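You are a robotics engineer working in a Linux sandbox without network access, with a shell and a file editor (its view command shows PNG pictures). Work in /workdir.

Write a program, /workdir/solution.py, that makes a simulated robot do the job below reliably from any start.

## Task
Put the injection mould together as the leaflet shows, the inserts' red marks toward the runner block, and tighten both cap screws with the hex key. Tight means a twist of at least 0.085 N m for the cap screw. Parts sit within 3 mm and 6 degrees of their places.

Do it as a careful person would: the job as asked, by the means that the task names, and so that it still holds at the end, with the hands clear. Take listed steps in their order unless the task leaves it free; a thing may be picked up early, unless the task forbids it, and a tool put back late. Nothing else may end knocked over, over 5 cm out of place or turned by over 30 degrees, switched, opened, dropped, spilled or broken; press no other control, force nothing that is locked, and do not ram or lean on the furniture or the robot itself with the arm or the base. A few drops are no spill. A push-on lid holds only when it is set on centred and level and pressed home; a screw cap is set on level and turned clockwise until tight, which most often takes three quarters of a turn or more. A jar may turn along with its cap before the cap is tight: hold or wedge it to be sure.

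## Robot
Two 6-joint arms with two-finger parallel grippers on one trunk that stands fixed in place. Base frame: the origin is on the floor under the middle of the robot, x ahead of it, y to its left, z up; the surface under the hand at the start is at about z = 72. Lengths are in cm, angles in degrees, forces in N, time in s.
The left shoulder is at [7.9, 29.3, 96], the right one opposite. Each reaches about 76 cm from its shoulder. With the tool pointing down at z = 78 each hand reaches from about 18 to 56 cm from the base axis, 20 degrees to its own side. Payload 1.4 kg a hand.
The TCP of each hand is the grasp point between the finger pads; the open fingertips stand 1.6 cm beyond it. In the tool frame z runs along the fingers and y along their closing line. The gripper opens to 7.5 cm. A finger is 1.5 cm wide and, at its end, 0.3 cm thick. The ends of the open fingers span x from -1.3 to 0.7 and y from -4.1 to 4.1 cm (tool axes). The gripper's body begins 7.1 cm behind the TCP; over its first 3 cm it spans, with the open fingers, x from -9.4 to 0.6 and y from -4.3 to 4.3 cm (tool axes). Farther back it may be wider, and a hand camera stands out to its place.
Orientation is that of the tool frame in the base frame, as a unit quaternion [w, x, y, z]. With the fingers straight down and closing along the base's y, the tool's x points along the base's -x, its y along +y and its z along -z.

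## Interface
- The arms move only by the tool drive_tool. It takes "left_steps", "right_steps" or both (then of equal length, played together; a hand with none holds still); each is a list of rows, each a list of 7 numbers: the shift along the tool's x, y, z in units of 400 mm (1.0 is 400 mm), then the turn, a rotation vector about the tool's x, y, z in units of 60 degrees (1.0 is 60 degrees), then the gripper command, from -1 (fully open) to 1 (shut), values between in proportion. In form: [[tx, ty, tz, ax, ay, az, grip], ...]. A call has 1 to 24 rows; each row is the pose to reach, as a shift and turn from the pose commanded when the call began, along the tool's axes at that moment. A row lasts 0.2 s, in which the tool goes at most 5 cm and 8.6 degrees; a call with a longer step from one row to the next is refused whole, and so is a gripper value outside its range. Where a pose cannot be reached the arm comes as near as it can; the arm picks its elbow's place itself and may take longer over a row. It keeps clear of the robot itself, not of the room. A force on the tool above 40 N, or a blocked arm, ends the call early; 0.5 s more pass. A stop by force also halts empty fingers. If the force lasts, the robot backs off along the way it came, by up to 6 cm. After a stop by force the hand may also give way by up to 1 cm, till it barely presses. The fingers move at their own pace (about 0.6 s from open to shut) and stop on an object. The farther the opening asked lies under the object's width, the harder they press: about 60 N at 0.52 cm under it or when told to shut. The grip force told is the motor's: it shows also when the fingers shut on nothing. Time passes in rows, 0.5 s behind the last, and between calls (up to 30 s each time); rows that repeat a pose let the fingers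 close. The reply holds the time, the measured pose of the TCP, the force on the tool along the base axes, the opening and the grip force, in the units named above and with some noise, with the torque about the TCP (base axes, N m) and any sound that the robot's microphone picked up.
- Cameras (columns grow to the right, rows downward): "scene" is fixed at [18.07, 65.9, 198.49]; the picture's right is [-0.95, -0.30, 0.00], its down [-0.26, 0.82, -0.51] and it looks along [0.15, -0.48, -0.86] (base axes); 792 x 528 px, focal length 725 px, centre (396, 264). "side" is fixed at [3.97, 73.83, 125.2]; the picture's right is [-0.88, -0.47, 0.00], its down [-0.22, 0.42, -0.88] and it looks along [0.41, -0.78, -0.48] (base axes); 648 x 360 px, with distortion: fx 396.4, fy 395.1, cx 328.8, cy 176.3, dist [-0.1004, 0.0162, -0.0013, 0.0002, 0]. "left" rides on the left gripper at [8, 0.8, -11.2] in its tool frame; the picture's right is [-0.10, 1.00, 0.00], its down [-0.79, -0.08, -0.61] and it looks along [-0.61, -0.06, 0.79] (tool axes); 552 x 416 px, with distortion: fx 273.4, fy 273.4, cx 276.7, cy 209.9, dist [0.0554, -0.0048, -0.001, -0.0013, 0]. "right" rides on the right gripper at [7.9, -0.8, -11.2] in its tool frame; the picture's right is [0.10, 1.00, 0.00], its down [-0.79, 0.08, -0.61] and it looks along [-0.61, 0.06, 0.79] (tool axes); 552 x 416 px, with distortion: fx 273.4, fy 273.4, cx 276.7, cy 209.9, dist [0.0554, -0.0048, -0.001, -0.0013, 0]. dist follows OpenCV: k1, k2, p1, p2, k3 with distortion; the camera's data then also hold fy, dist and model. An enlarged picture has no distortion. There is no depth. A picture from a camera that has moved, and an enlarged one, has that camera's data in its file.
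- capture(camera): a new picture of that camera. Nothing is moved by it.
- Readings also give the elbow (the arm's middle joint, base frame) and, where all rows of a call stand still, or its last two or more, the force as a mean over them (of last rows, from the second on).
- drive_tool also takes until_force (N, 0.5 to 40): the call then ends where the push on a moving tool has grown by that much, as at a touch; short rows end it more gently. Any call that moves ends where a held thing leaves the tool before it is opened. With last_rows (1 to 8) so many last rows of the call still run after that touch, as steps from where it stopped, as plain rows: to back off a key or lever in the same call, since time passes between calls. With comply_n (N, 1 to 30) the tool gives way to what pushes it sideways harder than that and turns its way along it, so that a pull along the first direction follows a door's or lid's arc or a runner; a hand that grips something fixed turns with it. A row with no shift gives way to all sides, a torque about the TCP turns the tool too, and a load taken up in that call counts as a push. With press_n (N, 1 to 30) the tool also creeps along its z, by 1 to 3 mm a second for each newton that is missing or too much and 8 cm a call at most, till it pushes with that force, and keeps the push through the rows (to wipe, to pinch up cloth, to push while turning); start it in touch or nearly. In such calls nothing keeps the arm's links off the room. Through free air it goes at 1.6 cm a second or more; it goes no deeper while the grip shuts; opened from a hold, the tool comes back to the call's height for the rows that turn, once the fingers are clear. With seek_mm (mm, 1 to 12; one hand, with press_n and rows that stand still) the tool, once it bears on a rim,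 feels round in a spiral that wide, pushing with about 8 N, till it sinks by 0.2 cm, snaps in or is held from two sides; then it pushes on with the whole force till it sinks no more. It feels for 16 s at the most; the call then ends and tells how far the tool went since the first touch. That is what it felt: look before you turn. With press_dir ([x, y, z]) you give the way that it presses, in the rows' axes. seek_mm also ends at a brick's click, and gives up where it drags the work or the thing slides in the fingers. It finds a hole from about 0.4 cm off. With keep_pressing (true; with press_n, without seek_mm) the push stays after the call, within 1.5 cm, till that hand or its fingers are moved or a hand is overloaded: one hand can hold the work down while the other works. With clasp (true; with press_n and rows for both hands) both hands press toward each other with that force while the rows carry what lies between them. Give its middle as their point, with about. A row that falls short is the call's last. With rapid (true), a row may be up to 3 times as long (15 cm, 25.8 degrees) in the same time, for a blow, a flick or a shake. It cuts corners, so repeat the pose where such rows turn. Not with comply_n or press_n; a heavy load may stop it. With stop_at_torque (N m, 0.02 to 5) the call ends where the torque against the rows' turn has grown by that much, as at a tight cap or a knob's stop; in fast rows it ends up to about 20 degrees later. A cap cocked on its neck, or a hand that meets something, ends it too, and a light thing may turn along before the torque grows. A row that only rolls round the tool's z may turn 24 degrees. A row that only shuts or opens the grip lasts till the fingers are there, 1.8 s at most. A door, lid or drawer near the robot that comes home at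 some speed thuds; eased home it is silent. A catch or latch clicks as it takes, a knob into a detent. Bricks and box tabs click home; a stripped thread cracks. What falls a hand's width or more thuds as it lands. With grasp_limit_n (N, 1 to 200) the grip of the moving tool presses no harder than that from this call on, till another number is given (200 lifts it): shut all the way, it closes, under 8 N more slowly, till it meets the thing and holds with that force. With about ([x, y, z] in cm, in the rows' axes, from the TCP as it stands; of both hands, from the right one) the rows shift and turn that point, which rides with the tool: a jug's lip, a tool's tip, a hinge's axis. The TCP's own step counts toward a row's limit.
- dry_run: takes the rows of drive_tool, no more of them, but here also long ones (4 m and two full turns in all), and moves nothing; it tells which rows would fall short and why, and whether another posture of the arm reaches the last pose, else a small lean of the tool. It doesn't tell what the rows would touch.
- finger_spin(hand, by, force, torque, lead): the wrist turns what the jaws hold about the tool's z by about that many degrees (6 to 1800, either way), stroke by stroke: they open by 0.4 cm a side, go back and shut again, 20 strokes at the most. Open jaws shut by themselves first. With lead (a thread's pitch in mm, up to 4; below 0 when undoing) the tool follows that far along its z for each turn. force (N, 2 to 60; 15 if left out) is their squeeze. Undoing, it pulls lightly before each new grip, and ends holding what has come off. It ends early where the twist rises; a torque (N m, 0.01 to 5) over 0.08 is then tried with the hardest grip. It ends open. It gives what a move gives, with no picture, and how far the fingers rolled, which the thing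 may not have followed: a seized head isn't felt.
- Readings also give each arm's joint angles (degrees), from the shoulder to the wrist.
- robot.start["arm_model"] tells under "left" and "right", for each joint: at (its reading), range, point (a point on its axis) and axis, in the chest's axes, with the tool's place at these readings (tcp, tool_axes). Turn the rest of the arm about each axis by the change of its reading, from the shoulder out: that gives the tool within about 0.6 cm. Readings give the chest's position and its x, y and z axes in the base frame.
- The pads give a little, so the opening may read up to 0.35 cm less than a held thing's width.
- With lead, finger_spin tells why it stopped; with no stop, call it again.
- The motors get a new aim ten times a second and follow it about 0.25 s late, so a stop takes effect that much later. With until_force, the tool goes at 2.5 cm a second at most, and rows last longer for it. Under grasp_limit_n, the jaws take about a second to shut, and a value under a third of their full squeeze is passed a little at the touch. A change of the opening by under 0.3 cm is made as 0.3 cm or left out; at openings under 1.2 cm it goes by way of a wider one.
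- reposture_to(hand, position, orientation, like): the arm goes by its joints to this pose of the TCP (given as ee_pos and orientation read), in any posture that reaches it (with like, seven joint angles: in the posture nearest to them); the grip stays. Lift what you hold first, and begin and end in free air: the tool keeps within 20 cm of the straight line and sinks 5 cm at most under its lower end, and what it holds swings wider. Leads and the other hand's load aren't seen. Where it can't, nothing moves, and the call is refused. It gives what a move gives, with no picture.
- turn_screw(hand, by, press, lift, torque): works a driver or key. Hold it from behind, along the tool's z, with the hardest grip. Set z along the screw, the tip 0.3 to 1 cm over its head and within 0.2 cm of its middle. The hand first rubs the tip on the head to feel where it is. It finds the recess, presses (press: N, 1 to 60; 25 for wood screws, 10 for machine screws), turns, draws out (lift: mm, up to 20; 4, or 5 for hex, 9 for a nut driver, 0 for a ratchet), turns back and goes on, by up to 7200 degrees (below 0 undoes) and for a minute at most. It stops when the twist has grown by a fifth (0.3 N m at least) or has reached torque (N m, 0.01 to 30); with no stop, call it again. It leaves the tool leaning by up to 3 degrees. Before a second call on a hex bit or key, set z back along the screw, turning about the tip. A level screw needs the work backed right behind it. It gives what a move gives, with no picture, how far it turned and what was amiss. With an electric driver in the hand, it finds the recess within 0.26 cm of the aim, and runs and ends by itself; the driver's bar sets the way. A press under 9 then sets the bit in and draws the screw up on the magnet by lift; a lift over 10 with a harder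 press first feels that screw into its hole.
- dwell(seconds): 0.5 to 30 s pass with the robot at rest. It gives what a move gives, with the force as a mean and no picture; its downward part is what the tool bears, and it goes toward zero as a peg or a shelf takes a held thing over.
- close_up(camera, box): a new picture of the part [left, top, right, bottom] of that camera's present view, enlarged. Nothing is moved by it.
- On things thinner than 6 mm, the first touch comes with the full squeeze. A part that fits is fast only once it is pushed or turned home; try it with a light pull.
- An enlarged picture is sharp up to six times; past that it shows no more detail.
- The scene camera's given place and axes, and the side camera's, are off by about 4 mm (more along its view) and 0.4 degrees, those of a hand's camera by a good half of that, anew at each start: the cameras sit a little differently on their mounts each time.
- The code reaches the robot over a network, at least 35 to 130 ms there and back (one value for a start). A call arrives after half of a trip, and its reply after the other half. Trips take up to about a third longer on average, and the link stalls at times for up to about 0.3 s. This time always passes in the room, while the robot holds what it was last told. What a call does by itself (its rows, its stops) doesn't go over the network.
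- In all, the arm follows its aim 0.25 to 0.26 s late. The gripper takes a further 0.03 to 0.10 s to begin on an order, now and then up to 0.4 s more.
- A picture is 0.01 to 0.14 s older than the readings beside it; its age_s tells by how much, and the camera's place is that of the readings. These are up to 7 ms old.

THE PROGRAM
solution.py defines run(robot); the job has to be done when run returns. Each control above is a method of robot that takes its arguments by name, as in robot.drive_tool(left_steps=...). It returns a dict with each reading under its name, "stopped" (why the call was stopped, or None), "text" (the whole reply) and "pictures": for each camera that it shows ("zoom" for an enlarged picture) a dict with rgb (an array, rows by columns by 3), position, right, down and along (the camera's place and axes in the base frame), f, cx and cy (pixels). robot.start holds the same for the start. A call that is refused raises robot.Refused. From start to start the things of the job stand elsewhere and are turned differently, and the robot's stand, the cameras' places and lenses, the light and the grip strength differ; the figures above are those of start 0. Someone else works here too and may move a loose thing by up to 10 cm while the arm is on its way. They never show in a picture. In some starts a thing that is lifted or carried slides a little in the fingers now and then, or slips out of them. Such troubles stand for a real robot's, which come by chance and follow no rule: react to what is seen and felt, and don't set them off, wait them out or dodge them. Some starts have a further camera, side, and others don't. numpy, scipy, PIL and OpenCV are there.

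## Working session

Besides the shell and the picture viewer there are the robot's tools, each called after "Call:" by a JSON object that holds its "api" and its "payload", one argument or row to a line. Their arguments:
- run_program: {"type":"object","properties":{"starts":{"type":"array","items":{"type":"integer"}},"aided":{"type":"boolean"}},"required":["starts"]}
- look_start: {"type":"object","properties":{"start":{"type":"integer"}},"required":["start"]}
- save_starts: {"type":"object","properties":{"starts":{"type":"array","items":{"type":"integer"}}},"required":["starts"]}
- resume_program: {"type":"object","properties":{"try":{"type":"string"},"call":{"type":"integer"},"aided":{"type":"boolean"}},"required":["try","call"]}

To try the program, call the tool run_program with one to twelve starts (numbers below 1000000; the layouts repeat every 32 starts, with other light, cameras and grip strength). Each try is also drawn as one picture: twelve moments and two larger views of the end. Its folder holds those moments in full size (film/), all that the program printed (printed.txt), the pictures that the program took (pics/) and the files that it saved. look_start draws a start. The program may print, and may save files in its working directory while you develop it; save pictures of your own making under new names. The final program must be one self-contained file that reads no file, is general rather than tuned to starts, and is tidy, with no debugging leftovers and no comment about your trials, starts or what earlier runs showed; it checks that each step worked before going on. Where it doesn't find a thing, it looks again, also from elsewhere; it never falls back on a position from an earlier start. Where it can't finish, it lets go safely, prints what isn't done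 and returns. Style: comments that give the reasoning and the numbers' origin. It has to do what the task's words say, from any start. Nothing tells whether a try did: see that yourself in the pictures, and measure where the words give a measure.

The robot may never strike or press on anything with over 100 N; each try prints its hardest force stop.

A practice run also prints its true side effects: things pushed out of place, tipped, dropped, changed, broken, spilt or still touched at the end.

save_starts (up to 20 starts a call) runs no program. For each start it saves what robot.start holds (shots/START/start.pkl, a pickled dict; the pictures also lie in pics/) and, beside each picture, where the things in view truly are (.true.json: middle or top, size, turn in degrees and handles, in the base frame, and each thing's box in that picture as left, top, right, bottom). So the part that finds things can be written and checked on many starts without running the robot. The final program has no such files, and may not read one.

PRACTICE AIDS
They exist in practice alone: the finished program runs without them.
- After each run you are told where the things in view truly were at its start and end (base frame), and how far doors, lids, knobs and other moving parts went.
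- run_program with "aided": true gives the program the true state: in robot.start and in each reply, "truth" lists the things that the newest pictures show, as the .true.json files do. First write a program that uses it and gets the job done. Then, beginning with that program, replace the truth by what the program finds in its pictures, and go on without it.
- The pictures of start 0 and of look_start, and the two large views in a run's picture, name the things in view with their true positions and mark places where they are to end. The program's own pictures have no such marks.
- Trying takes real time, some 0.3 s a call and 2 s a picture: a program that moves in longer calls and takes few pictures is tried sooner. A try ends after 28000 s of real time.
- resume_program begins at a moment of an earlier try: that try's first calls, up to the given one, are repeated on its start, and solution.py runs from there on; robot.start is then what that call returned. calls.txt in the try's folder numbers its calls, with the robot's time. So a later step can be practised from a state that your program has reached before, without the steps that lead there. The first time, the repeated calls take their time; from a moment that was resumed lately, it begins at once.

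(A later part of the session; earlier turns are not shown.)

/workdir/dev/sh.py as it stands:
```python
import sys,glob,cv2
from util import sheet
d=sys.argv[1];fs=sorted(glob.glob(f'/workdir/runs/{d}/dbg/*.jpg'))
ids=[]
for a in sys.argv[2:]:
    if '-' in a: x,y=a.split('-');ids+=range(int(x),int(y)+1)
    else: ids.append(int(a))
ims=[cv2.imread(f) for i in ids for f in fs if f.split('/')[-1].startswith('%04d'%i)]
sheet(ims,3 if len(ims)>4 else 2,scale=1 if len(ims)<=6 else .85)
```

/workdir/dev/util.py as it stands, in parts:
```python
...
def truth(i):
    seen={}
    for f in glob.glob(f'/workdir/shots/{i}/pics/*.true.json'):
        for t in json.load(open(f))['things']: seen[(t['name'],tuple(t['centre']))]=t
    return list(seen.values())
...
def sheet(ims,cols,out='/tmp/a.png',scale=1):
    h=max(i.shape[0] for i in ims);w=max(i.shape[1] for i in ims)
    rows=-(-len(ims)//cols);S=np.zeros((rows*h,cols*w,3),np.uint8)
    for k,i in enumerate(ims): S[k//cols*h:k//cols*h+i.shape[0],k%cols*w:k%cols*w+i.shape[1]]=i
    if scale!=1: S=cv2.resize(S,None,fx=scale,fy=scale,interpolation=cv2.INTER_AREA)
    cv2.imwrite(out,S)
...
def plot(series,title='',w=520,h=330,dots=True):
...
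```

Call:
{"api": "run_program", "payload": {
  "starts": [23,6,7,10,0,20],
  "aided": true
}}

```text
start 23: the program ran to its end; ended at 169 s after 130 calls; force stops 0; side effects: mould runner is still touched; picture: runs/013_start23/film.png
truly, at the start (base frame, cm): guide pillar middle [49.0, 34.5, 76.0], turned -90.0 degrees; guide pillar middle [49.0, 30.0, 76.0], turned -90.0 degrees; guide pillar middle [49.0, 25.5, 76.0], turned -90.0 degrees; guide pillar middle [49.0, 21.0, 76.0], turned -90.0 degrees; brass sprue pin middle [41.5, 20.6, 74.9], turned -90.0 degrees; runner block middle [26.5, -1.8, 74.0], turned -100.0 degrees; cavity insert middle [55.4, 26.3, 74.0], turned -3.0 degrees; cavity insert middle [58.4, 43.6, 73.2], turned -132.0 degrees; core pin middle [44.9, 38.2, 74.1], turned -124.0 degrees; core pin middle [48.2, 6.8, 74.1], turned 128.0 degrees; core pin middle [37.6, 20.0, 74.1], turned 27.0 degrees; core pin middle [26.6, 25.6, 74.1], turned 15.0 degrees; mould plate middle [49.6, -43.4, 73.5], turned -2.0 degrees; sprue bush middle [32.0, -35.0, 75.4], turned -90.0 degrees; locating ring middle [25.4, -38.2, 73.3], turned 176.0 degrees; cap screw middle [39.6, -20.9, 73.2], turned 50.0 degrees
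truly, at the end (base frame, cm): guide pillar middle [49.0, 34.5, 76.0], turned -90.0 degrees; guide pillar middle [49.0, 30.0, 76.0], turned -90.0 degrees; guide pillar middle [49.0, 25.5, 76.0], turned -90.0 degrees; guide pillar middle [49.0, 21.0, 76.0], turned -90.0 degrees; brass sprue pin middle [39.4, -4.5, 75.0], turned -165.0 degrees; runner block middle [39.1, -4.6, 78.6], turned -90.0 degrees; cavity insert middle [55.4, 26.3, 74.0], turned -3.0 degrees; cavity insert middle [58.4, 43.6, 73.2], turned -132.0 degrees; core pin middle [48.2, 6.8, 74.1], turned 128.0 degrees; core pin middle [37.6, 20.0, 74.1], turned 27.0 degrees; core pin middle [26.6, 25.6, 74.1], turned 15.0 degrees; mould plate middle [49.6, -43.4, 73.5], turned -2.0 degrees; sprue bush middle [32.0, -35.0, 75.4], turned -90.0 degrees; locating ring middle [25.4, -38.2, 73.3], turned 176.0 degrees; cap screw middle [39.6, -20.9, 73.2], turned 50.0 degrees; cap screw middle [42.6, -21.3, 73.2], turned -130.0 degrees
brass sprue pin l 41 [-0.01  0.01  0.48]
SETBACK the runner block doesn't go in

start 6: the program ran to its end; ended at 259 s after 221 calls; force stops 0; side effects: mould insert1 is still touched; picture: runs/013_start6/film.png
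truly, at the start (base frame, cm): guide pillar middle [49.0, 29.5, 76.0], turned -90.0 degrees; guide pillar middle [49.0, 25.0, 76.0], turned -90.0 degrees; guide pillar middle [49.0, 20.5, 76.0], turned -90.0 degrees; guide pillar middle [49.0, 16.0, 76.0], turned -90.0 degrees; brass sprue pin middle [41.5, 15.6, 74.9], turned -90.0 degrees; runner block middle [58.1, 19.2, 73.2], turned -10.0 degrees; cavity insert middle [24.0, 2.5, 74.0], turned -67.0 degrees; cavity insert middle [25.3, 12.0, 74.0], turned -174.0 degrees; core pin middle [51.7, 29.5, 74.1], turned -151.0 degrees; core pin middle [47.1, 33.0, 74.1], turned 69.0 degrees; core pin middle [55.9, 28.3, 74.1], turned 46.0 degrees; core pin middle [51.6, 2.0, 74.1], turned -14.0 degrees; mould plate middle [54.6, -41.3, 73.5], turned 10.0 degrees; sprue bush middle [32.0, -40.0, 75.4], turned -90.0 degrees; locating ring middle [50.1, -30.8, 73.3], turned -36.0 degrees; cap screw middle [26.2, -54.6, 72.4], turned -149.0 degrees
truly, at the end (base frame, cm): guide pillar middle [49.0, 29.5, 76.0], turned -90.0 degrees; guide pillar middle [49.0, 25.0, 76.0], turned -90.0 degrees; guide pillar middle [49.0, 20.5, 76.0], turned -90.0 degrees; guide pillar middle [49.0, 16.0, 76.0], turned -90.0 degrees; brass sprue pin middle [39.5, -9.5, 75.0], turned -165.0 degrees; runner block middle [39.5, -9.5, 75.6], turned 90.0 degrees; cavity insert middle [39.5, -13.1, 75.6], turned -90.0 degrees; cavity insert middle [39.6, -6.0, 76.9], turned 90.0 degrees; core pin middle [51.7, 29.5, 74.1], turned -151.0 degrees; core pin middle [47.1, 33.0, 74.1], turned 69.0 degrees; core pin middle [55.9, 28.3, 74.1], turned 46.0 degrees; core pin middle [51.6, 2.0, 74.1], turned -14.0 degrees; mould plate middle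 [54.6, -41.3, 73.5], turned 10.0 degrees; sprue bush middle [32.0, -40.0, 75.4], turned -90.0 degrees; locating ring middle [50.1, -30.8, 73.3], turned -36.0 degrees; cap screw middle [26.2, -54.6, 72.4], turned -149.0 degrees
brass sprue pin l 42 [-0.    0.    0.48]
runner block l 59 [ 0.02 -0.03  1.59]
cavity insert rr 75 [-0.03 -3.59  1.64]
SETBACK the left arm can't reach there

start 7: the program ran to its end; ended at 437 s after 349 calls; force stops 0; side effects: mould core2 is still touched; picture: runs/013_start7/film.png
truly, at the start (base frame, cm): guide pillar middle [54.0, 34.5, 76.0], turned -90.0 degrees; guide pillar middle [54.0, 30.0, 76.0], turned -90.0 degrees; guide pillar middle [54.0, 25.5, 76.0], turned -90.0 degrees; guide pillar middle [54.0, 21.0, 76.0], turned -90.0 degrees; brass sprue pin middle [46.5, 20.6, 74.9], turned -90.0 degrees; runner block middle [34.8, 13.8, 74.0], turned 134.0 degrees; cavity insert middle [43.7, 12.5, 74.0], turned -160.0 degrees; cavity insert middle [53.7, 6.3, 74.0], turned 168.0 degrees; core pin middle [61.2, 33.2, 74.1], turned 39.0 degrees; core pin middle [32.1, 26.2, 74.1], turned 14.0 degrees; core pin middle [48.0, 42.2, 73.3], turned 55.0 degrees; core pin middle [55.8, 41.5, 73.3], turned 19.0 degrees; mould plate middle [55.0, -42.1, 73.5], turned -107.0 degrees; sprue bush middle [37.0, -35.0, 75.4], turned -90.0 degrees; locating ring middle [32.4, -36.5, 73.3], turned -158.0 degrees; cap screw middle [49.4, -23.0, 73.2], turned -90.0 degrees
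truly, at the end (base frame, cm): guide pillar middle [54.0, 34.5, 76.0], turned -90.0 degrees; guide pillar middle [54.0, 30.0, 76.0], turned -90.0 degrees; guide pillar middle [54.0, 25.5, 76.0], turned -90.0 degrees; guide pillar middle [54.0, 21.0, 76.0], turned -90.0 degrees; brass sprue pin middle [44.5, -4.5, 75.0], turned -165.0 degrees; runner block middle [44.5, -4.5, 75.6], turned 90.0 degrees; cavity insert middle [44.5, -8.1, 75.6], turned -90.0 degrees; cavity insert middle [44.5, -0.9, 75.6], turned 90.0 degrees; core pin middle [45.3, -8.8, 76.7], turned -15.0 degrees; core pin middle [45.3, -0.2, 76.7], turned -79.0 degrees; core pin middle [43.7, -8.5, 78.1], turned -86.0 degrees; core pin middle [55.8, 41.5, 73.3], turned 19.0 degrees; mould plate middle [55.0, -42.1, 73.5], turned -107.0 degrees; sprue bush middle [37.0, -35.0, 75.4], turned -90.0 degrees; locating ring middle [32.4, -36.5, 73.3], turned -158.0 degrees; cap screw middle [49.4, -23.0, 73.2], turned -90.0 degrees
brass sprue pin l 46 [0.03 0.   0.48]
runner block r 49 [ 0.   -0.03  1.56]
cavity insert lr 75 [-0.02 -3.63  1.62]
cavity insert lr 88 [-0.03  3.56  1.61]
core pin l 43 [ 0.83 -4.32  2.62]
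core pin l 46 [0.83 4.3  2.63]
SETBACK the left arm can't reach there

start 10: the program ran to its end; ended at 194 s after 169 calls; force stops 0; side effects: mould runner is still touched; picture: runs/013_start10/film.png
truly, at the start (base frame, cm): guide pillar middle [54.0, 29.5, 76.0], turned -90.0 degrees; guide pillar middle [54.0, 25.0, 76.0], turned -90.0 degrees; guide pillar middle [54.0, 20.5, 76.0], turned -90.0 degrees; guide pillar middle [54.0, 16.0, 76.0], turned -90.0 degrees; brass sprue pin middle [46.5, 15.6, 74.9], turned -90.0 degrees; runner block middle [43.6, 8.6, 74.0], turned -94.0 degrees; cavity insert middle [30.1, 15.4, 74.0], turned 55.0 degrees; cavity insert middle [59.0, 8.3, 74.0], turned 44.0 degrees; core pin middle [31.5, 35.0, 73.3], turned 129.0 degrees; core pin middle [37.2, 17.5, 74.1], turned 23.0 degrees; core pin middle [38.4, 13.7, 74.1], turned 18.0 degrees; core pin middle [51.9, 35.5, 73.3], turned -141.0 degrees; mould plate middle [54.5, -47.8, 73.5], turned -2.0 degrees; sprue bush middle [37.0, -40.0, 75.4], turned -90.0 degrees; locating ring middle [36.8, -25.9, 73.3], turned -113.0 degrees; cap screw middle [36.9, -13.2, 73.2], turned 92.0 degrees
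truly, at the end (base frame, cm): guide pillar middle [54.0, 29.5, 76.0], turned -90.0 degrees; guide pillar middle [54.0, 25.0, 76.0], turned -90.0 degrees; guide pillar middle [54.0, 20.5, 76.0], turned -90.0 degrees; guide pillar middle [54.0, 16.0, 76.0], turned -90.0 degrees; brass sprue pin middle [44.4, -9.6, 75.0], turned -165.0 degrees; runner block middle [43.9, -9.9, 78.3], turned -90.0 degrees; cavity insert middle [30.1, 15.4, 74.0], turned 55.0 degrees; cavity insert middle [59.0, 8.3, 74.0], turned 44.0 degrees; core pin middle [31.5, 35.0, 73.3], turned 129.0 degrees; core pin middle [37.2, 17.5, 74.1], turned 23.0 degrees; core pin middle [38.4, 13.7, 74.1], turned 18.0 degrees; core pin middle [51.9, 35.5, 73.3], turned -141.0 degrees; mould plate middle [54.5, -47.8, 73.5], turned -2.0 degrees; sprue bush middle [37.0, -40.0, 75.4], turned -90.0 degrees; locating ring middle [36.8, -25.9, 73.3], turned -113.0 degrees; cap screw middle [36.9, -13.2, 73.2], turned 92.0 degrees
brass sprue pin l 50 [ 0.03 -0.01  0.49]
SETBACK the runner block doesn't go in

start 0: the program ran to its end; ended at 78 s after 59 calls; force stops 0; side effects: none; picture: runs/013_start0/film.png
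truly, at the start (base frame, cm): guide pillar middle [49.0, 24.5, 76.0], turned -90.0 degrees; guide pillar middle [49.0, 20.0, 76.0], turned -90.0 degrees; guide pillar middle [49.0, 15.5, 76.0], turned -90.0 degrees; guide pillar middle [49.0, 11.0, 76.0], turned -90.0 degrees; brass sprue pin middle [41.5, 10.6, 74.9], turned -90.0 degrees; runner block middle [53.2, 7.0, 74.0], turned -175.0 degrees; cavity insert middle [34.0, 34.3, 73.2], turned -102.0 degrees; cavity insert middle [54.4, 21.2, 74.0], turned -73.0 degrees; core pin middle [30.2, 8.7, 74.1], turned 115.0 degrees; core pin middle [54.7, 30.9, 73.3], turned -41.0 degrees; core pin middle [31.3, 25.0, 74.1], turned -170.0 degrees; core pin middle [22.0, 5.7, 73.3], turned 125.0 degrees; mould plate middle [52.6, -28.0, 73.5], turned 85.0 degrees; sprue bush middle [32.0, -45.0, 75.4], turned -90.0 degrees; locating ring middle [28.1, -63.5, 72.5], turned 159.0 degrees; cap screw middle [54.1, -47.0, 73.2], turned 37.0 degrees
truly, at the end (base frame, cm): guide pillar middle [49.0, 24.5, 76.0], turned -90.0 degrees; guide pillar middle [49.0, 20.0, 76.0], turned -90.0 degrees; guide pillar middle [49.0, 15.5, 76.0], turned -90.0 degrees; guide pillar middle [49.0, 11.0, 76.0], turned -90.0 degrees; brass sprue pin middle [39.5, -14.5, 75.0], turned -44.0 degrees; runner block middle [48.8, 4.6, 74.0], turned 156.0 degrees; cavity insert middle [34.0, 34.3, 73.2], turned -102.0 degrees; cavity insert middle [54.4, 21.2, 74.0], turned -73.0 degrees; core pin middle [30.2, 8.7, 74.1], turned 115.0 degrees; core pin middle [54.7, 30.9, 73.3], turned -41.0 degrees; core pin middle [31.3, 25.0, 74.1], turned -170.0 degrees; core pin middle [22.0, 5.7, 73.3], turned 125.0 degrees; mould plate middle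 [52.6, -28.0, 73.5], turned 85.0 degrees; sprue bush middle [32.0, -45.0, 75.4], turned -90.0 degrees; locating ring middle [28.1, -63.5, 72.5], turned 159.0 degrees; cap screw middle [54.1, -47.0, 73.2], turned 37.0 degrees
brass sprue pin r 50 [-0.03 -0.01  0.48]
SETBACK the runner block isn't where it was

start 20: the program ran to its end; ended at 542 s after 438 calls; force stops 0; side effects: mould pillar0 is still touched; picture: runs/013_start20/film.png
truly, at the start (base frame, cm): guide pillar middle [54.0, 34.5, 76.0], turned -90.0 degrees; guide pillar middle [54.0, 30.0, 76.0], turned -90.0 degrees; guide pillar middle [54.0, 25.5, 76.0], turned -90.0 degrees; guide pillar middle [54.0, 21.0, 76.0], turned -90.0 degrees; brass sprue pin middle [46.5, 20.6, 74.9], turned -90.0 degrees; runner block middle [32.9, 11.7, 74.0], turned 83.0 degrees; cavity insert middle [36.6, 24.9, 74.0], turned 128.0 degrees; cavity insert middle [47.4, 11.1, 74.0], turned -162.0 degrees; core pin middle [27.5, 15.5, 73.3], turned 38.0 degrees; core pin middle [61.3, 28.3, 74.1], turned 159.0 degrees; core pin middle [42.4, 9.5, 74.1], turned 34.0 degrees; core pin middle [59.9, 32.7, 74.1], turned 58.0 degrees; mould plate middle [58.2, -35.1, 73.5], turned -89.0 degrees; sprue bush middle [37.0, -35.0, 75.4], turned -90.0 degrees; locating ring middle [43.0, -25.7, 73.3], turned 137.0 degrees; cap screw middle [37.7, -21.6, 73.2], turned 115.0 degrees
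truly, at the end (base frame, cm): guide pillar middle [46.1, -13.5, 76.2], turned -150.0 degrees; guide pillar middle [54.0, 30.0, 76.0], turned -90.0 degrees; guide pillar middle [54.0, 25.5, 76.0], turned -90.0 degrees; guide pillar middle [54.0, 21.0, 76.0], turned -90.0 degrees; runner block middle [44.5, -4.5, 75.6], turned 90.0 degrees; cavity insert middle [44.4, -8.1, 75.6], turned -90.0 degrees; cavity insert middle [44.5, -0.9, 75.6], turned 90.0 degrees; core pin middle [45.3, -8.9, 76.7], turned -15.0 degrees; core pin middle [45.3, -0.2, 76.7], turned -90.0 degrees; core pin middle [43.6, -8.8, 76.7], turned -116.0 degrees; core pin middle [43.6, -0.1, 76.7], turned 32.0 degrees; mould plate middle [58.2, -35.1, 73.5], turned -89.0 degrees; sprue bush middle [37.0, -35.0, 75.4], turned -90.0 degrees; locating ring middle [43.0, -25.7, 73.3], turned 137.0 degrees; cap screw middle [37.7, -21.6, 73.2], turned 115.0 degrees; cap screw middle [36.3, -52.2, 72.4], turned 105.0 degrees
brass sprue pin l 40 [-0.02  0.    0.47]
runner block r 106 [ 0.02 -0.01  1.48]
cavity insert lr 83 [-0.01 -3.66  1.6 ]
cavity insert lr 80 [-0.02  3.56  1.62]
core pin r 34 [ 0.81 -4.35  2.67]
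core pin l 51 [0.83 4.29 2.66]
core pin r 49 [-0.85 -4.36  2.58]
core pin l 43 [-0.85  4.3   2.57]
SETBACK the guide pillar has left the fingers
```

```bash
cd /workdir && awk '/> take runner/{f=1} f' runs/013_start23/log.txt | grep -v '^>' | sed -n 14,75p | cut -c1-190; ls runs/013_start23/dbg | tail -3
```

```text
  look right t=79.1 ok=True 429/454 [-0.02  0.08  0.35  0.17 -0.4  -0.03]
  look right t=79.1 ok=True 310/336 [-0.    0.   -0.01 -0.01  0.04  0.  ]
  track #29 runner block True 0.91/192 [-0.02  0.02 -0.03 -0.19  0.35  0.37]
< watch [0.02 0.14 4.48] [-0.35 -0.42] -90.8 [-0.3, 1.3, -1.4] t 79.1
    jerk [ 0.    0.    0.   -0.49 -0.14  0.72] -> [ 0.1 -0.   0.  -0.8 -0.1  0.9]
  look right t=80.5 ok=True 320/350 [-0.05 -0.07  0.   -0.    0.1  -0.02]
  track #30 runner block True 0.91/191 [-0.01  0.03 -0.03 -0.19  0.2   0.32]
< watch [0.35 0.23 4.43] [-0.13 -1.04] -89.8 [-1.0, -1.3, -1.4] t 80.5
    jerk [ 0.    0.    0.    0.28 -0.   -0.22] -> [-0.   -0.02  0.07  0.19  0.   -0.4 ]
  look right t=81.7 ok=True 313/345 [-0.01  0.01 -0.01 -0.02  0.04  0.03]
  track #31 runner block True 0.90/192 [-0.    0.03 -0.03 -0.18  0.09  0.32]
< watch [0.25 0.19 4.45] [-0.36 -0.81] -90.2 [1.5, 0.6, -0.8] t 81.7
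< line_up [0.25 0.19 4.45] [-0.36 -0.81] -90.2 [1.5, 0.6, -0.8] t 81.7
< dip [-0.06 -0.04  3.65] [-1.04  0.21] -90.3 [-2.4, -2.6, 5.0] t 86.7
  look right t=86.7 ok=True 266/301 [-0.02  0.03 -0.05 -0.12 -0.15 -0.  ]
  track #32 runner block True 0.88/193 [ 0.    0.03 -0.03 -0.2  -0.06  0.32]
< watch [-0.03 -0.    3.7 ] [-1.07  0.07] -90.3 [-2.4, -2.6, 5.0] t 86.7
    follow 2 [-0.02 -1.29 -1.38  2.67 -0.    0.02] err [ 0.04  0.68  0.83 -0.71  0.01 -0.02] tip [-0.3  -0.17 -0.83] 
  look right t=88.3 ok=True 263/291 [-0.   -0.03  0.08  0.19  0.1   0.08]
  track #33 runner block True 0.87/194 [-0.01  0.03 -0.03 -0.17  0.24  0.35]
< watch [-0.37 -0.22  4.39] [-1.4   0.82] -90.3 [2.2, 2.7, -2.0] t 88.3
    follow 3 [-0.3  -1.07 -0.81  0.42  0.71  0.64] err [ 0.17  0.78  0.41 -0.13 -0.12 -0.14] tip [-0.37 -0.13 -0.72] 
    follow 2 [-0.15  0.24  0.77 -2.07  0.12  0.12] err [ 0.1   0.22  0.18 -0.36  0.1   0.07] tip [-0.07  0.07 -0.24] 
  look right t=91.5 ok=True 280/307 [ 0.09  0.03 -0.01  0.01  0.02 -0.22]
  track #34 runner block True 0.88/194 [-0.01  0.02 -0.03 -0.2   0.17  0.33]
< watch [-0.01  0.21  3.98] [-0.02  0.14] -89.6 [0.5, 1.2, -1.2] t 91.5
    jerk [ 0.    0.    0.    0.1  -0.6  -0.36] -> [ 0.11 -0.02  0.04 -0.   -0.8  -0.5 ]
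  look right t=92.7 ok=True 289/318 [-0.07 -0.05  0.01 -0.02 -0.04  0.15]
  track #35 runner block True 0.89/193 [ 0.01  0.03 -0.03 -0.19 -0.17  0.24]
< watch [0.14 0.01 3.94] [-1.02 -0.34] -90.3 [0.4, 1.1, -1.6] t 92.7
    jerk [0.   0.   0.   0.09 0.25 0.25] -> [ 0.04  0.02 -0.03  0.01  0.18  0.11]
  look right t=93.9 ok=True 281/315 [-0.   -0.02 -0.    0.   -0.    0.05]
  track #36 runner block True 0.92/194 [-0.02  0.03 -0.04 -0.19  0.31  0.31]
< watch [0.11 0.08 3.94] [-0.38 -0.25] -90.1 [0.3, 0.2, -1.7] t 93.9
    jerk [0.   0.   0.   0.13 0.   0.  ] -> [ 0.01  0.01 -0.   -0.01 -0.09 -0.  ]
  look right t=95.2 ok=True 284/315 [ 0.02  0.02 -0.   -0.05  0.05  0.03]
  track #37 runner block True 0.93/194 [-0.02  0.03 -0.04 -0.19  0.32  0.3 ]
< watch [0.1  0.08 3.93] [-0.41 -0.25] -90.1 [-0.1, 0.5, -1.9] t 95.2
    jerk [0.   0.   0.   0.12 0.   0.11] -> [ 0.   -0.03  0.01  0.07 -0.   -0.  ]
  look right t=96.4 ok=True 285/313 [ 0.   -0.01  0.02 -0.01  0.03 -0.01]
  track #38 runner block True 0.93/192 [-0.02  0.03 -0.03 -0.19  0.47  0.37]
< watch [0.07 0.06 3.94] [-0.28 -0.18] -90.0 [0.2, 0.4, -1.2] t 96.4
< line_up [0.07 0.06 3.94] [-0.28 -0.18] -90.0 [0.2, 0.4, -1.2] t 96.4
< dip [-0.07 -0.17  2.68] [-1.08  0.48] -90.2 [-2.3, -1.9, -0.3] t 101.6
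  look right t=101.6 ok=True 221/244 [-0.11  0.07 -0.05 -0.03 -0.15  0.04]
  track #39 runner block True 0.93/170 [-0.   -0.07  0.05 -0.98  0.18  0.15]
< watch [-0.05 -0.12  2.81] [-1.34  1.12] -90.5 [-2.3, -1.9, -0.3] t 101.6
< press_down [-0.08 -0.07  2.68] [ 0.08 -0.12] -89.9 [5.5, 3.7, 4.6] t 105.7
  look right t=105.7 ok=True 217/244 [ 0.11 -0.11 -0.03  0.23  0.23  0.02]
  track #40 runner block True 0.91/159 [-0.02 -0.04  0.03 -0.83  0.42  0.44]
< watch [-0.16 -0.17  2.68] [ 0.1  -0.05] -89.6 [5.5, 3.7, 4.6] t 105.7
< press_down [-0.13 -0.14  2.65] [-0.22  0.29] -89.7 [-6.8, -4.2, 6.9] t 109.7
  look right t=109.7 ok=True 207/246 [ 0.02 -0.02 -0.03 -0.05  0.02  0.05]
  track #41 runner block True 0.92/159 [-0.01 -0.06  0.05 -0.98  0.19  0.11]
< watch [-0.18 -0.17  2.7 ] [-0.4   0.46] -90.1 [-6.8, -4.2, 6.9] t 109.7
< press_down [-0.24 -0.22  2.69] [-0.35  0.54] -90.0 [0.7, 0.6, 10.9] t 113.7
  look right t=113.7 ok=True 215/247 [-0.06  0.05 -0.01 -0.03 -0.06 -0.03]
  track #42 runner block True 0.93/160 [-0.01 -0.07  0.06 -1.04  0.24  0.13]
< watch [-0.19 -0.17  2.71] [-0.26  0.54] -90.0 [0.7, 0.6, 10.9] t 113.7
    follow 4 [-0.04 -2.26 -2.    4.26 -0.    0.04] err [-0.02  0.86  0.28 -0.38  0.02  0.05] tip [-0.18 -0.15 -0.74] 
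  look right t=115.9 ok=True 268/295 [-0.02  0.03  0.12 -0.03 -0.11  0.03]
  track #43 runner block True 0.86/192 [-0.    0.03 -0.03 -0.19  0.07  0.17]
0058_track.jpg
0059_track.jpg
0060_track.jpg
```

```bash
cd /workdir && ./p dev/sh.py 013_start23 29 32 38 39 42 60; cp /tmp/a.png /tmp/b.png; tail -22 runs/013_start20/log.txt | cut -c1-170;  ls runs/013_start20/dbg | tail -1
```

```text
  track #205 guide pillar True 0.70/132 [-0.18 -0.    0.16 -0.3  -0.74  0.13]
< watch [ 1.67 -9.13  3.35] [0.68 0.36] -45.0 [-1.3, 0.3, -0.4] t 531.6
    jerk [ 0.    0.    0.   -0.1   0.07 -0.  ] -> [-0.06  0.01  0.   -0.    0.11 -0.  ]
> watch
  look left t=532.7 ok=True 172/232 [-0.01  0.04 -0.   -0.01 -0.02 -0.06]
  track #206 guide pillar True 0.73/130 [-0.03 -0.01  0.01 -0.17  0.5   0.03]
  track #207 guide pillar True 0.67/137 [-0.17 -0.    0.15 -0.34 -0.73  0.15]
< watch [ 1.69 -9.13  3.35] [0.74 0.31] -45.0 [-1.7, 1.1, -0.7] t 532.7
< line_up [ 1.69 -9.13  3.35] [0.74 0.31] -45.0 [-1.7, 1.1, -0.7] t 532.7
> dip
< dip [ 1.62 -9.01  2.12] [1.18 0.85] -45.0 [-5.8, 6.2, 0.7] t 537.7
> watch
  look left t=537.7 ok=True 175/275 [-0.06 -0.03 -0.08  0.09  0.05  0.17]
  track #208 guide pillar True 0.69/88 [ 0.06 -0.01  0.05 -0.13 -0.53  0.02]
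  track #209 guide pillar True 0.69/93 [-0.39  0.01  0.06  0.11  7.26 -0.05]
< watch [ 1.67 -9.1   2.25] [0.52 0.12] -45.2 [-5.8, 6.2, 0.7] t 537.7
> press_down
< press_down [ 1.7  -9.07  0.7 ] [-0.08 -0.37] -45.1 [4.1, -4.3, 1.4] t 542.3
> watch
  look left t=542.3 ok=True 235/296 [ 0.05 -0.05  0.09  0.06  0.18  0.12]
  track #210 guide pillar False 0.28/58 [0. 0. 0. 0. 0. 0.]
  track #211 guide pillar False 0.43/54 [0. 0. 0. 0. 0. 0.]
0211_track.jpg
```

View /tmp/b.png

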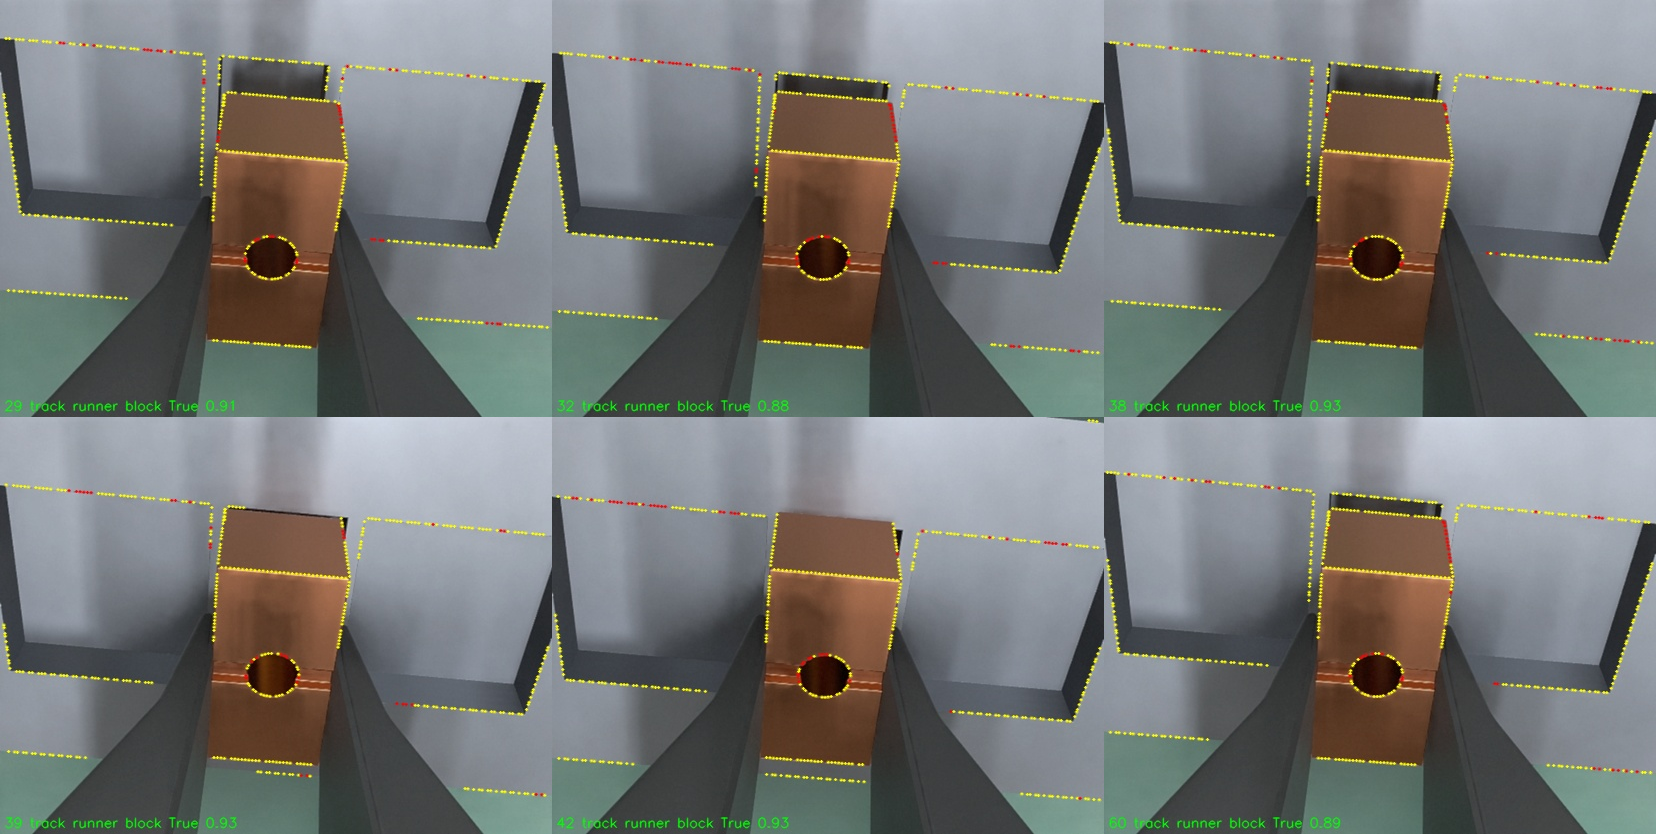

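```bash
cd /workdir && ./p dev/sh.py 013_start20 195 198 199 206 208 210; grep 'pillar' runs/013_start20/log.txt | head -12 | cut -c1-150
```

```text
> take guide pillar
  track #186 guide pillar True 0.70/171 [ 0.02  0.03 -0.02  0.11 -0.21 -0.03]
  track #187 guide pillar True 0.70/169 [-0.   -0.05 -0.02  0.03 -0.06  0.  ]
  track #188 guide pillar True 0.80/168 [ 0.05 -0.05 -0.01  0.03 -0.28  0.  ]
  track #189 guide pillar True 0.78/168 [ 0.02  0.   -0.01 -0.02 -0.06 -0.  ]
  track #190 guide pillar True 0.80/169 [-0.04 -0.04  0.02 -0.6   0.15  0.1 ]
  track #192 guide pillar True 0.72/130 [-0.04 -0.03  0.02 -0.26  0.65  0.04]
  track #193 guide pillar True 0.64/135 [-0.14 -0.02  0.12 -0.49 -0.34  0.21]
  track #194 guide pillar True 0.71/130 [-0.02 -0.02  0.02 -0.21  0.55  0.04]
  track #195 guide pillar True 0.69/134 [-0.16 -0.01  0.16 -0.42 -0.84  0.18]
  track #196 guide pillar True 0.73/130 [-0.01 -0.02  0.01 -0.3   0.18  0.05]
  track #197 guide pillar True 0.76/133 [-0.13 -0.02  0.13 -0.43 -0.57  0.18]
```

View /tmp/a.png

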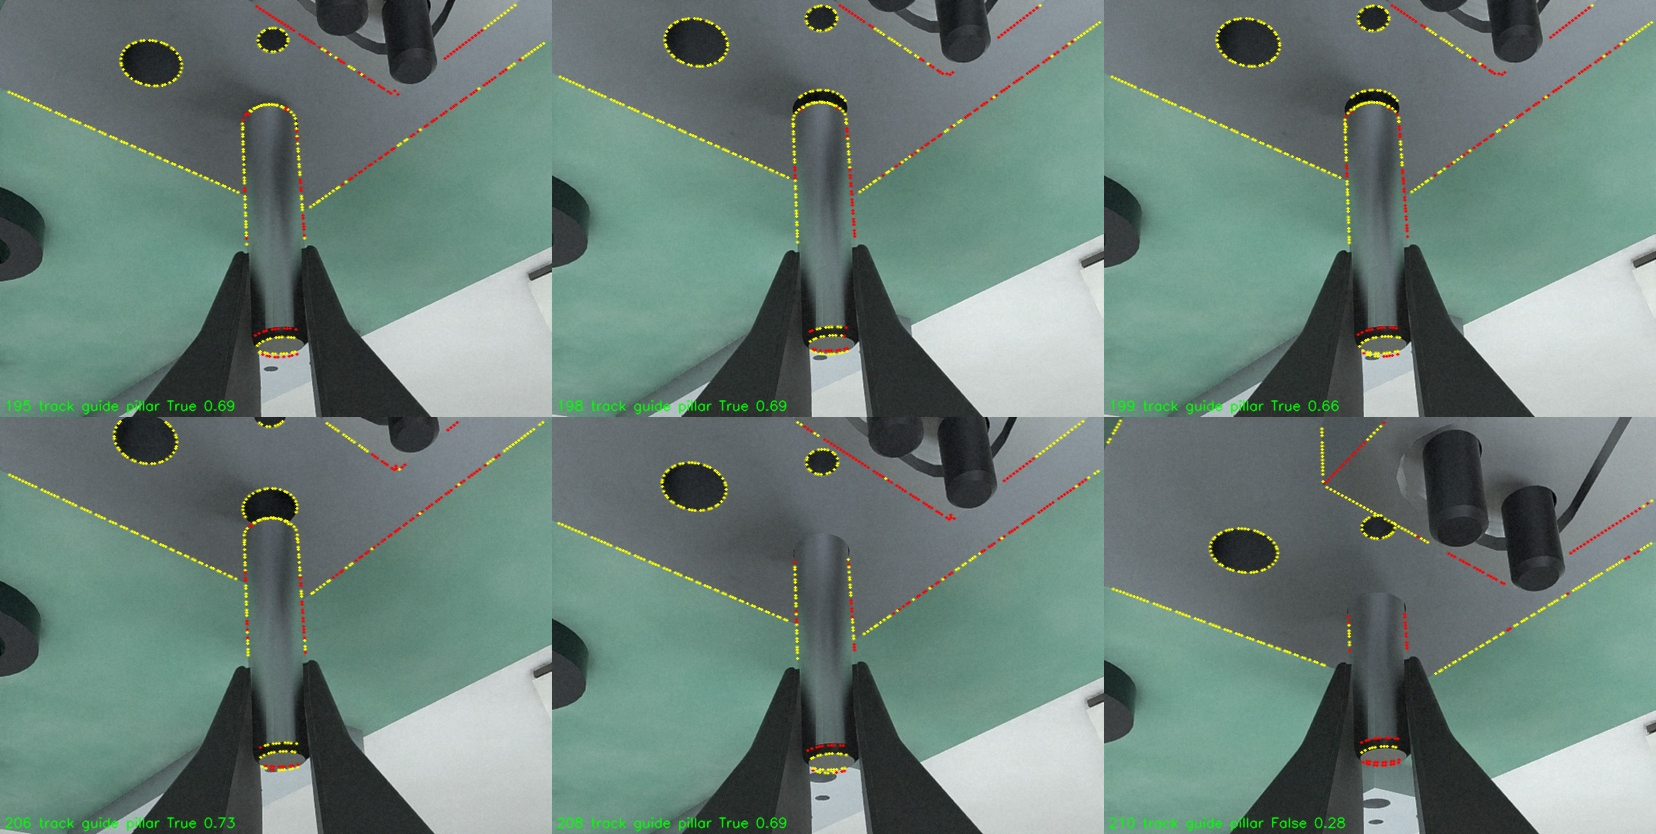

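```bash
cd /workdir && ./p - <<'E'
from util import *
seen={}
for i in range(32):
    for t in truth(i):
        if t.get('tilt',0)<1: seen.setdefault(t['name'],set()).add((tuple(t.get('size',())),t['centre'][2]))
for k,v in seen.items(): print(k,sorted(v)[:6])
print(truth(0)[0])
E
sed -n 20,57p dev/par.py; ls runs/013_start20/pics | tail -3; cat runs/013_start20/pics/$(ls runs/013_start20/pics | grep json | tail -1) | head -c 600
```

```text
guide pillar [((1.2, 1.2, 5.6), 76.0)]
brass sprue pin [((0.8, 0.8, 3.4), 74.9)]
runner block [((2.2, 4.2, 2.4), 73.2), ((2.2, 4.2, 2.4), 74.0)]
cavity insert [((4.2, 4.2, 2.4), 73.2), ((4.2, 4.2, 2.4), 74.0)]
core pin [((0.8, 0.8, 2.6), 73.3), ((0.8, 0.8, 2.6), 74.1)]
mould plate [((21.0, 5.6, 1.4), 73.5)]
sprue bush [((2.6, 2.6, 2.8), 75.4)]
locating ring [((4.8, 4.8, 1.1), 72.5), ((4.8, 4.8, 1.1), 73.3)]
mould bolster [((23.0, 9.0, 2.8), 74.2)]
{'name': 'guide pillar', 'centre': [49.0, 24.5, 76.0], 'size': [1.2, 1.2, 5.6], 'yaw': -90.0, 'tilt': 0, 'foot_top_z': [73.2, 78.8]}
                Jp.append(((E1[idx,:3]-E0[idx,:3])*sg/1e-5*Jb[:,:3]).sum(1))
            rows.append((np.array(Jp).T,Jb,gaps,tr,b))
        H=np.eye(len(names))*1.;g=np.zeros(len(names))
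        for Jp,Jb,gaps,tr,b in rows:
            A=(Jb.T*tr)@Jb+b.firm;Bm=(Jp.T*tr)@Jb;H+=(Jp.T*tr)@Jp-Bm@np.linalg.solve(A,Bm.T);g+=(Jp.T*tr)@gaps-Bm@np.linalg.solve(A,(Jb.T*tr)@gaps)
        d=np.linalg.solve(H,g);sd=np.sqrt(np.diag(np.linalg.inv(H)))
        for n,x in zip(names,d): P[n]+=x
    print({n:'%.3f+-%.3f'%(P[n],s) for n,s in zip(names,sd)},[round(r[4].match,2) for r in rows])
    return P,Ts
def logs(run,tag):
    out=[]
    for f in sorted(glob.glob(f'/workdir/runs/{run}_start*/log.pkl')):
        s=int(f.split('start')[1].split('/')[0]);out+=[(s,View(l[2]),l) for l in pickle.load(open(f,'rb')) if l[0]==tag]
    return out
def tpose(s,name,k=0):
    t=sorted([t for t in truth(s) if t['name']==name],key=lambda t:t['centre'][0])[k]
    return pose(rot(t['yaw']*Z),np.array(t['centre'])-[0,0,t['size'][2]/2])
def parfit2(views,model,P,prior,reaches=(20,12,8,5,4,3,3),quiet=False):
    """model(P,i)->(Shape,T); prior: name->sigma (names not listed stay fixed)"""
    P0=dict(P);P=dict(P);names=list(prior)
    for reach in reaches:
        H=np.diag([1/prior[n]**2 for n in names]);g=H@np.array([P0[n]-P[n] for n in names]);ms=[]
        for i,v in enumerate(views):
            sh,T=model(P,i);b=Body(sh,T);o=Outline(v,b,[]);v.outlines=[o]
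            if not len(o.edges): continue
            o.search(reach);gaps,tr=o.residuals(max(1,reach*.4));o.good=(np.abs(gaps)<1.3)&(tr>.25);ms.append(round(o.good.mean(),2))
            eye=at(inv(T),v.T[:3,3]);E0=sh.seen_from(eye);idx=np.array([np.abs(E0[:,:3]-e[:3]).sum(1).argmin() for e in o.edges]);J=[]
            u0=v.project(at(T,E0[idx,:3]))
            for n in names:
                for e in(1e-4,-1e-4):
                    Q=dict(P);Q[n]+=e;s1,T1=model(Q,i);E1=s1.seen_from(at(inv(T1),v.T[:3,3]))
                    if len(E1)==len(E0): break
                J.append(((v.project(at(T1,E1[idx,:3]))-u0)*o.direction).sum(1)/e)
            J=np.array(J).T;H+=(J.T*tr)@J;g+=(J.T*tr)@gaps
        d=np.linalg.solve(H,g);sd=np.sqrt(np.diag(np.linalg.inv(H)))
        for n,x in zip(names,d): P[n]+=x
    if not quiet: print(' '.join('%s=%.3f(%.3f)'%(n,P[n],s) for n,s in zip(names,sd)));print('match',[float(m) for m in ms])
    return P
479_zoom.png
481_zoom.json
481_zoom.png
{"position": [38.91, -3.23, 84.89], "right": [0.8254, 0.5566, 0.0943], "down": [0.1613, -0.3924, 0.9056], "along": [0.541, -0.7323, -0.4136], "f": 714.7, "cx": 283.6, "cy": 339.4, "age_s": 0.023}
```

```bash
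cd /workdir && ./p - <<'E'
from lib import *
fs=sorted(glob.glob('runs/013_start20/pics/*zoom.png'))
ims=[cv2.imread(f) for f in (fs[-17],fs[-14],fs[-4])]
ims=[cv2.resize(cv2.convertScaleAbs(i[:,170:380],alpha=1.5),None,fx=2.4,fy=2.4,interpolation=cv2.INTER_CUBIC) for i in ims]
sheet(ims,3)
E
```

```text
(no output)
```

View /tmp/a.png

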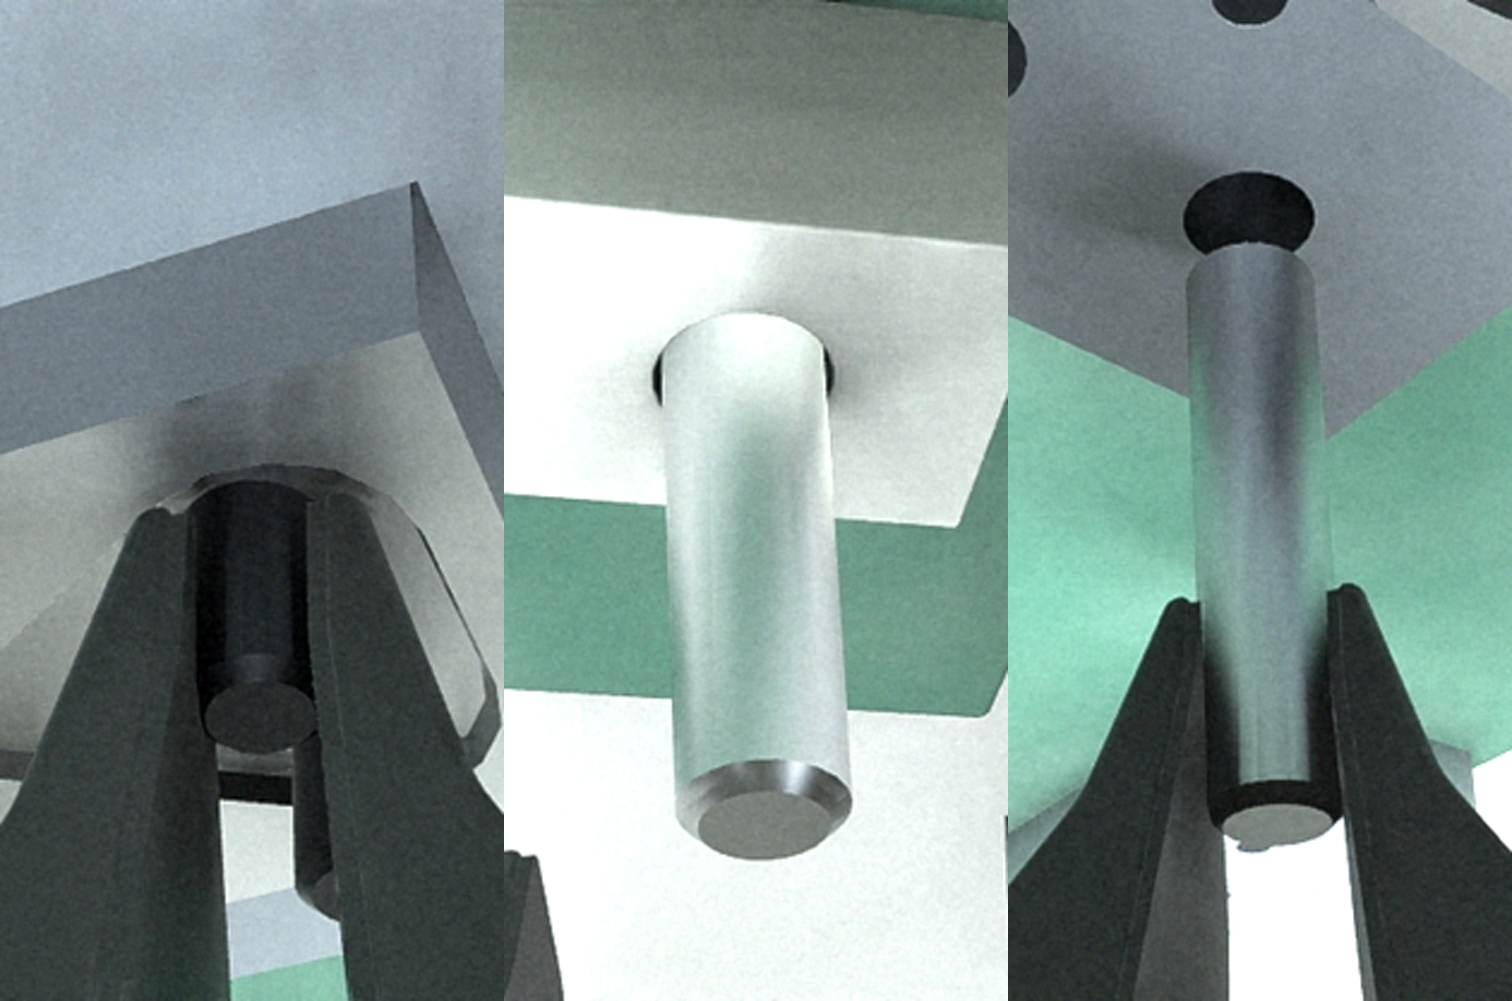

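```bash
cd /workdir && cat > dev/lag.py <<'E'
from lib import *
import sys
M=[m for r in sys.argv[1:] for f in glob.glob(f'/workdir/runs/{r}_start*/moves.pkl') for m in pickle.load(open(f,'rb'))]
print(len(M))
ims=[]
kinds=[None,'runner block','cavity insert','mould plate']
for j in range(6):
    S=[]
    for k in kinds:
        L=[m for m in M if (m[1]==k or (k is None and m[1] not in kinds))]
        if not L: continue
        d=np.array([m[3][-1][j]-(m[3][-2][j] if len(m[3])>8 else m[2][j]) if False else m[3][-1][j]-m[2][j] for m in L]);e=np.array([m[4][j]-m[3][-1][j] for m in L])
        S.append((np.clip(d,-7,7)+(np.abs(d)>7)*np.sign(d)*np.random.rand(len(d)),np.clip(e,-2,2),1))
    ims.append(plot(S,f'joint {j}: error vs move',w=520,h=380))
sheet(ims,3)
E
./p dev/lag.py 013
```

```text
374
```

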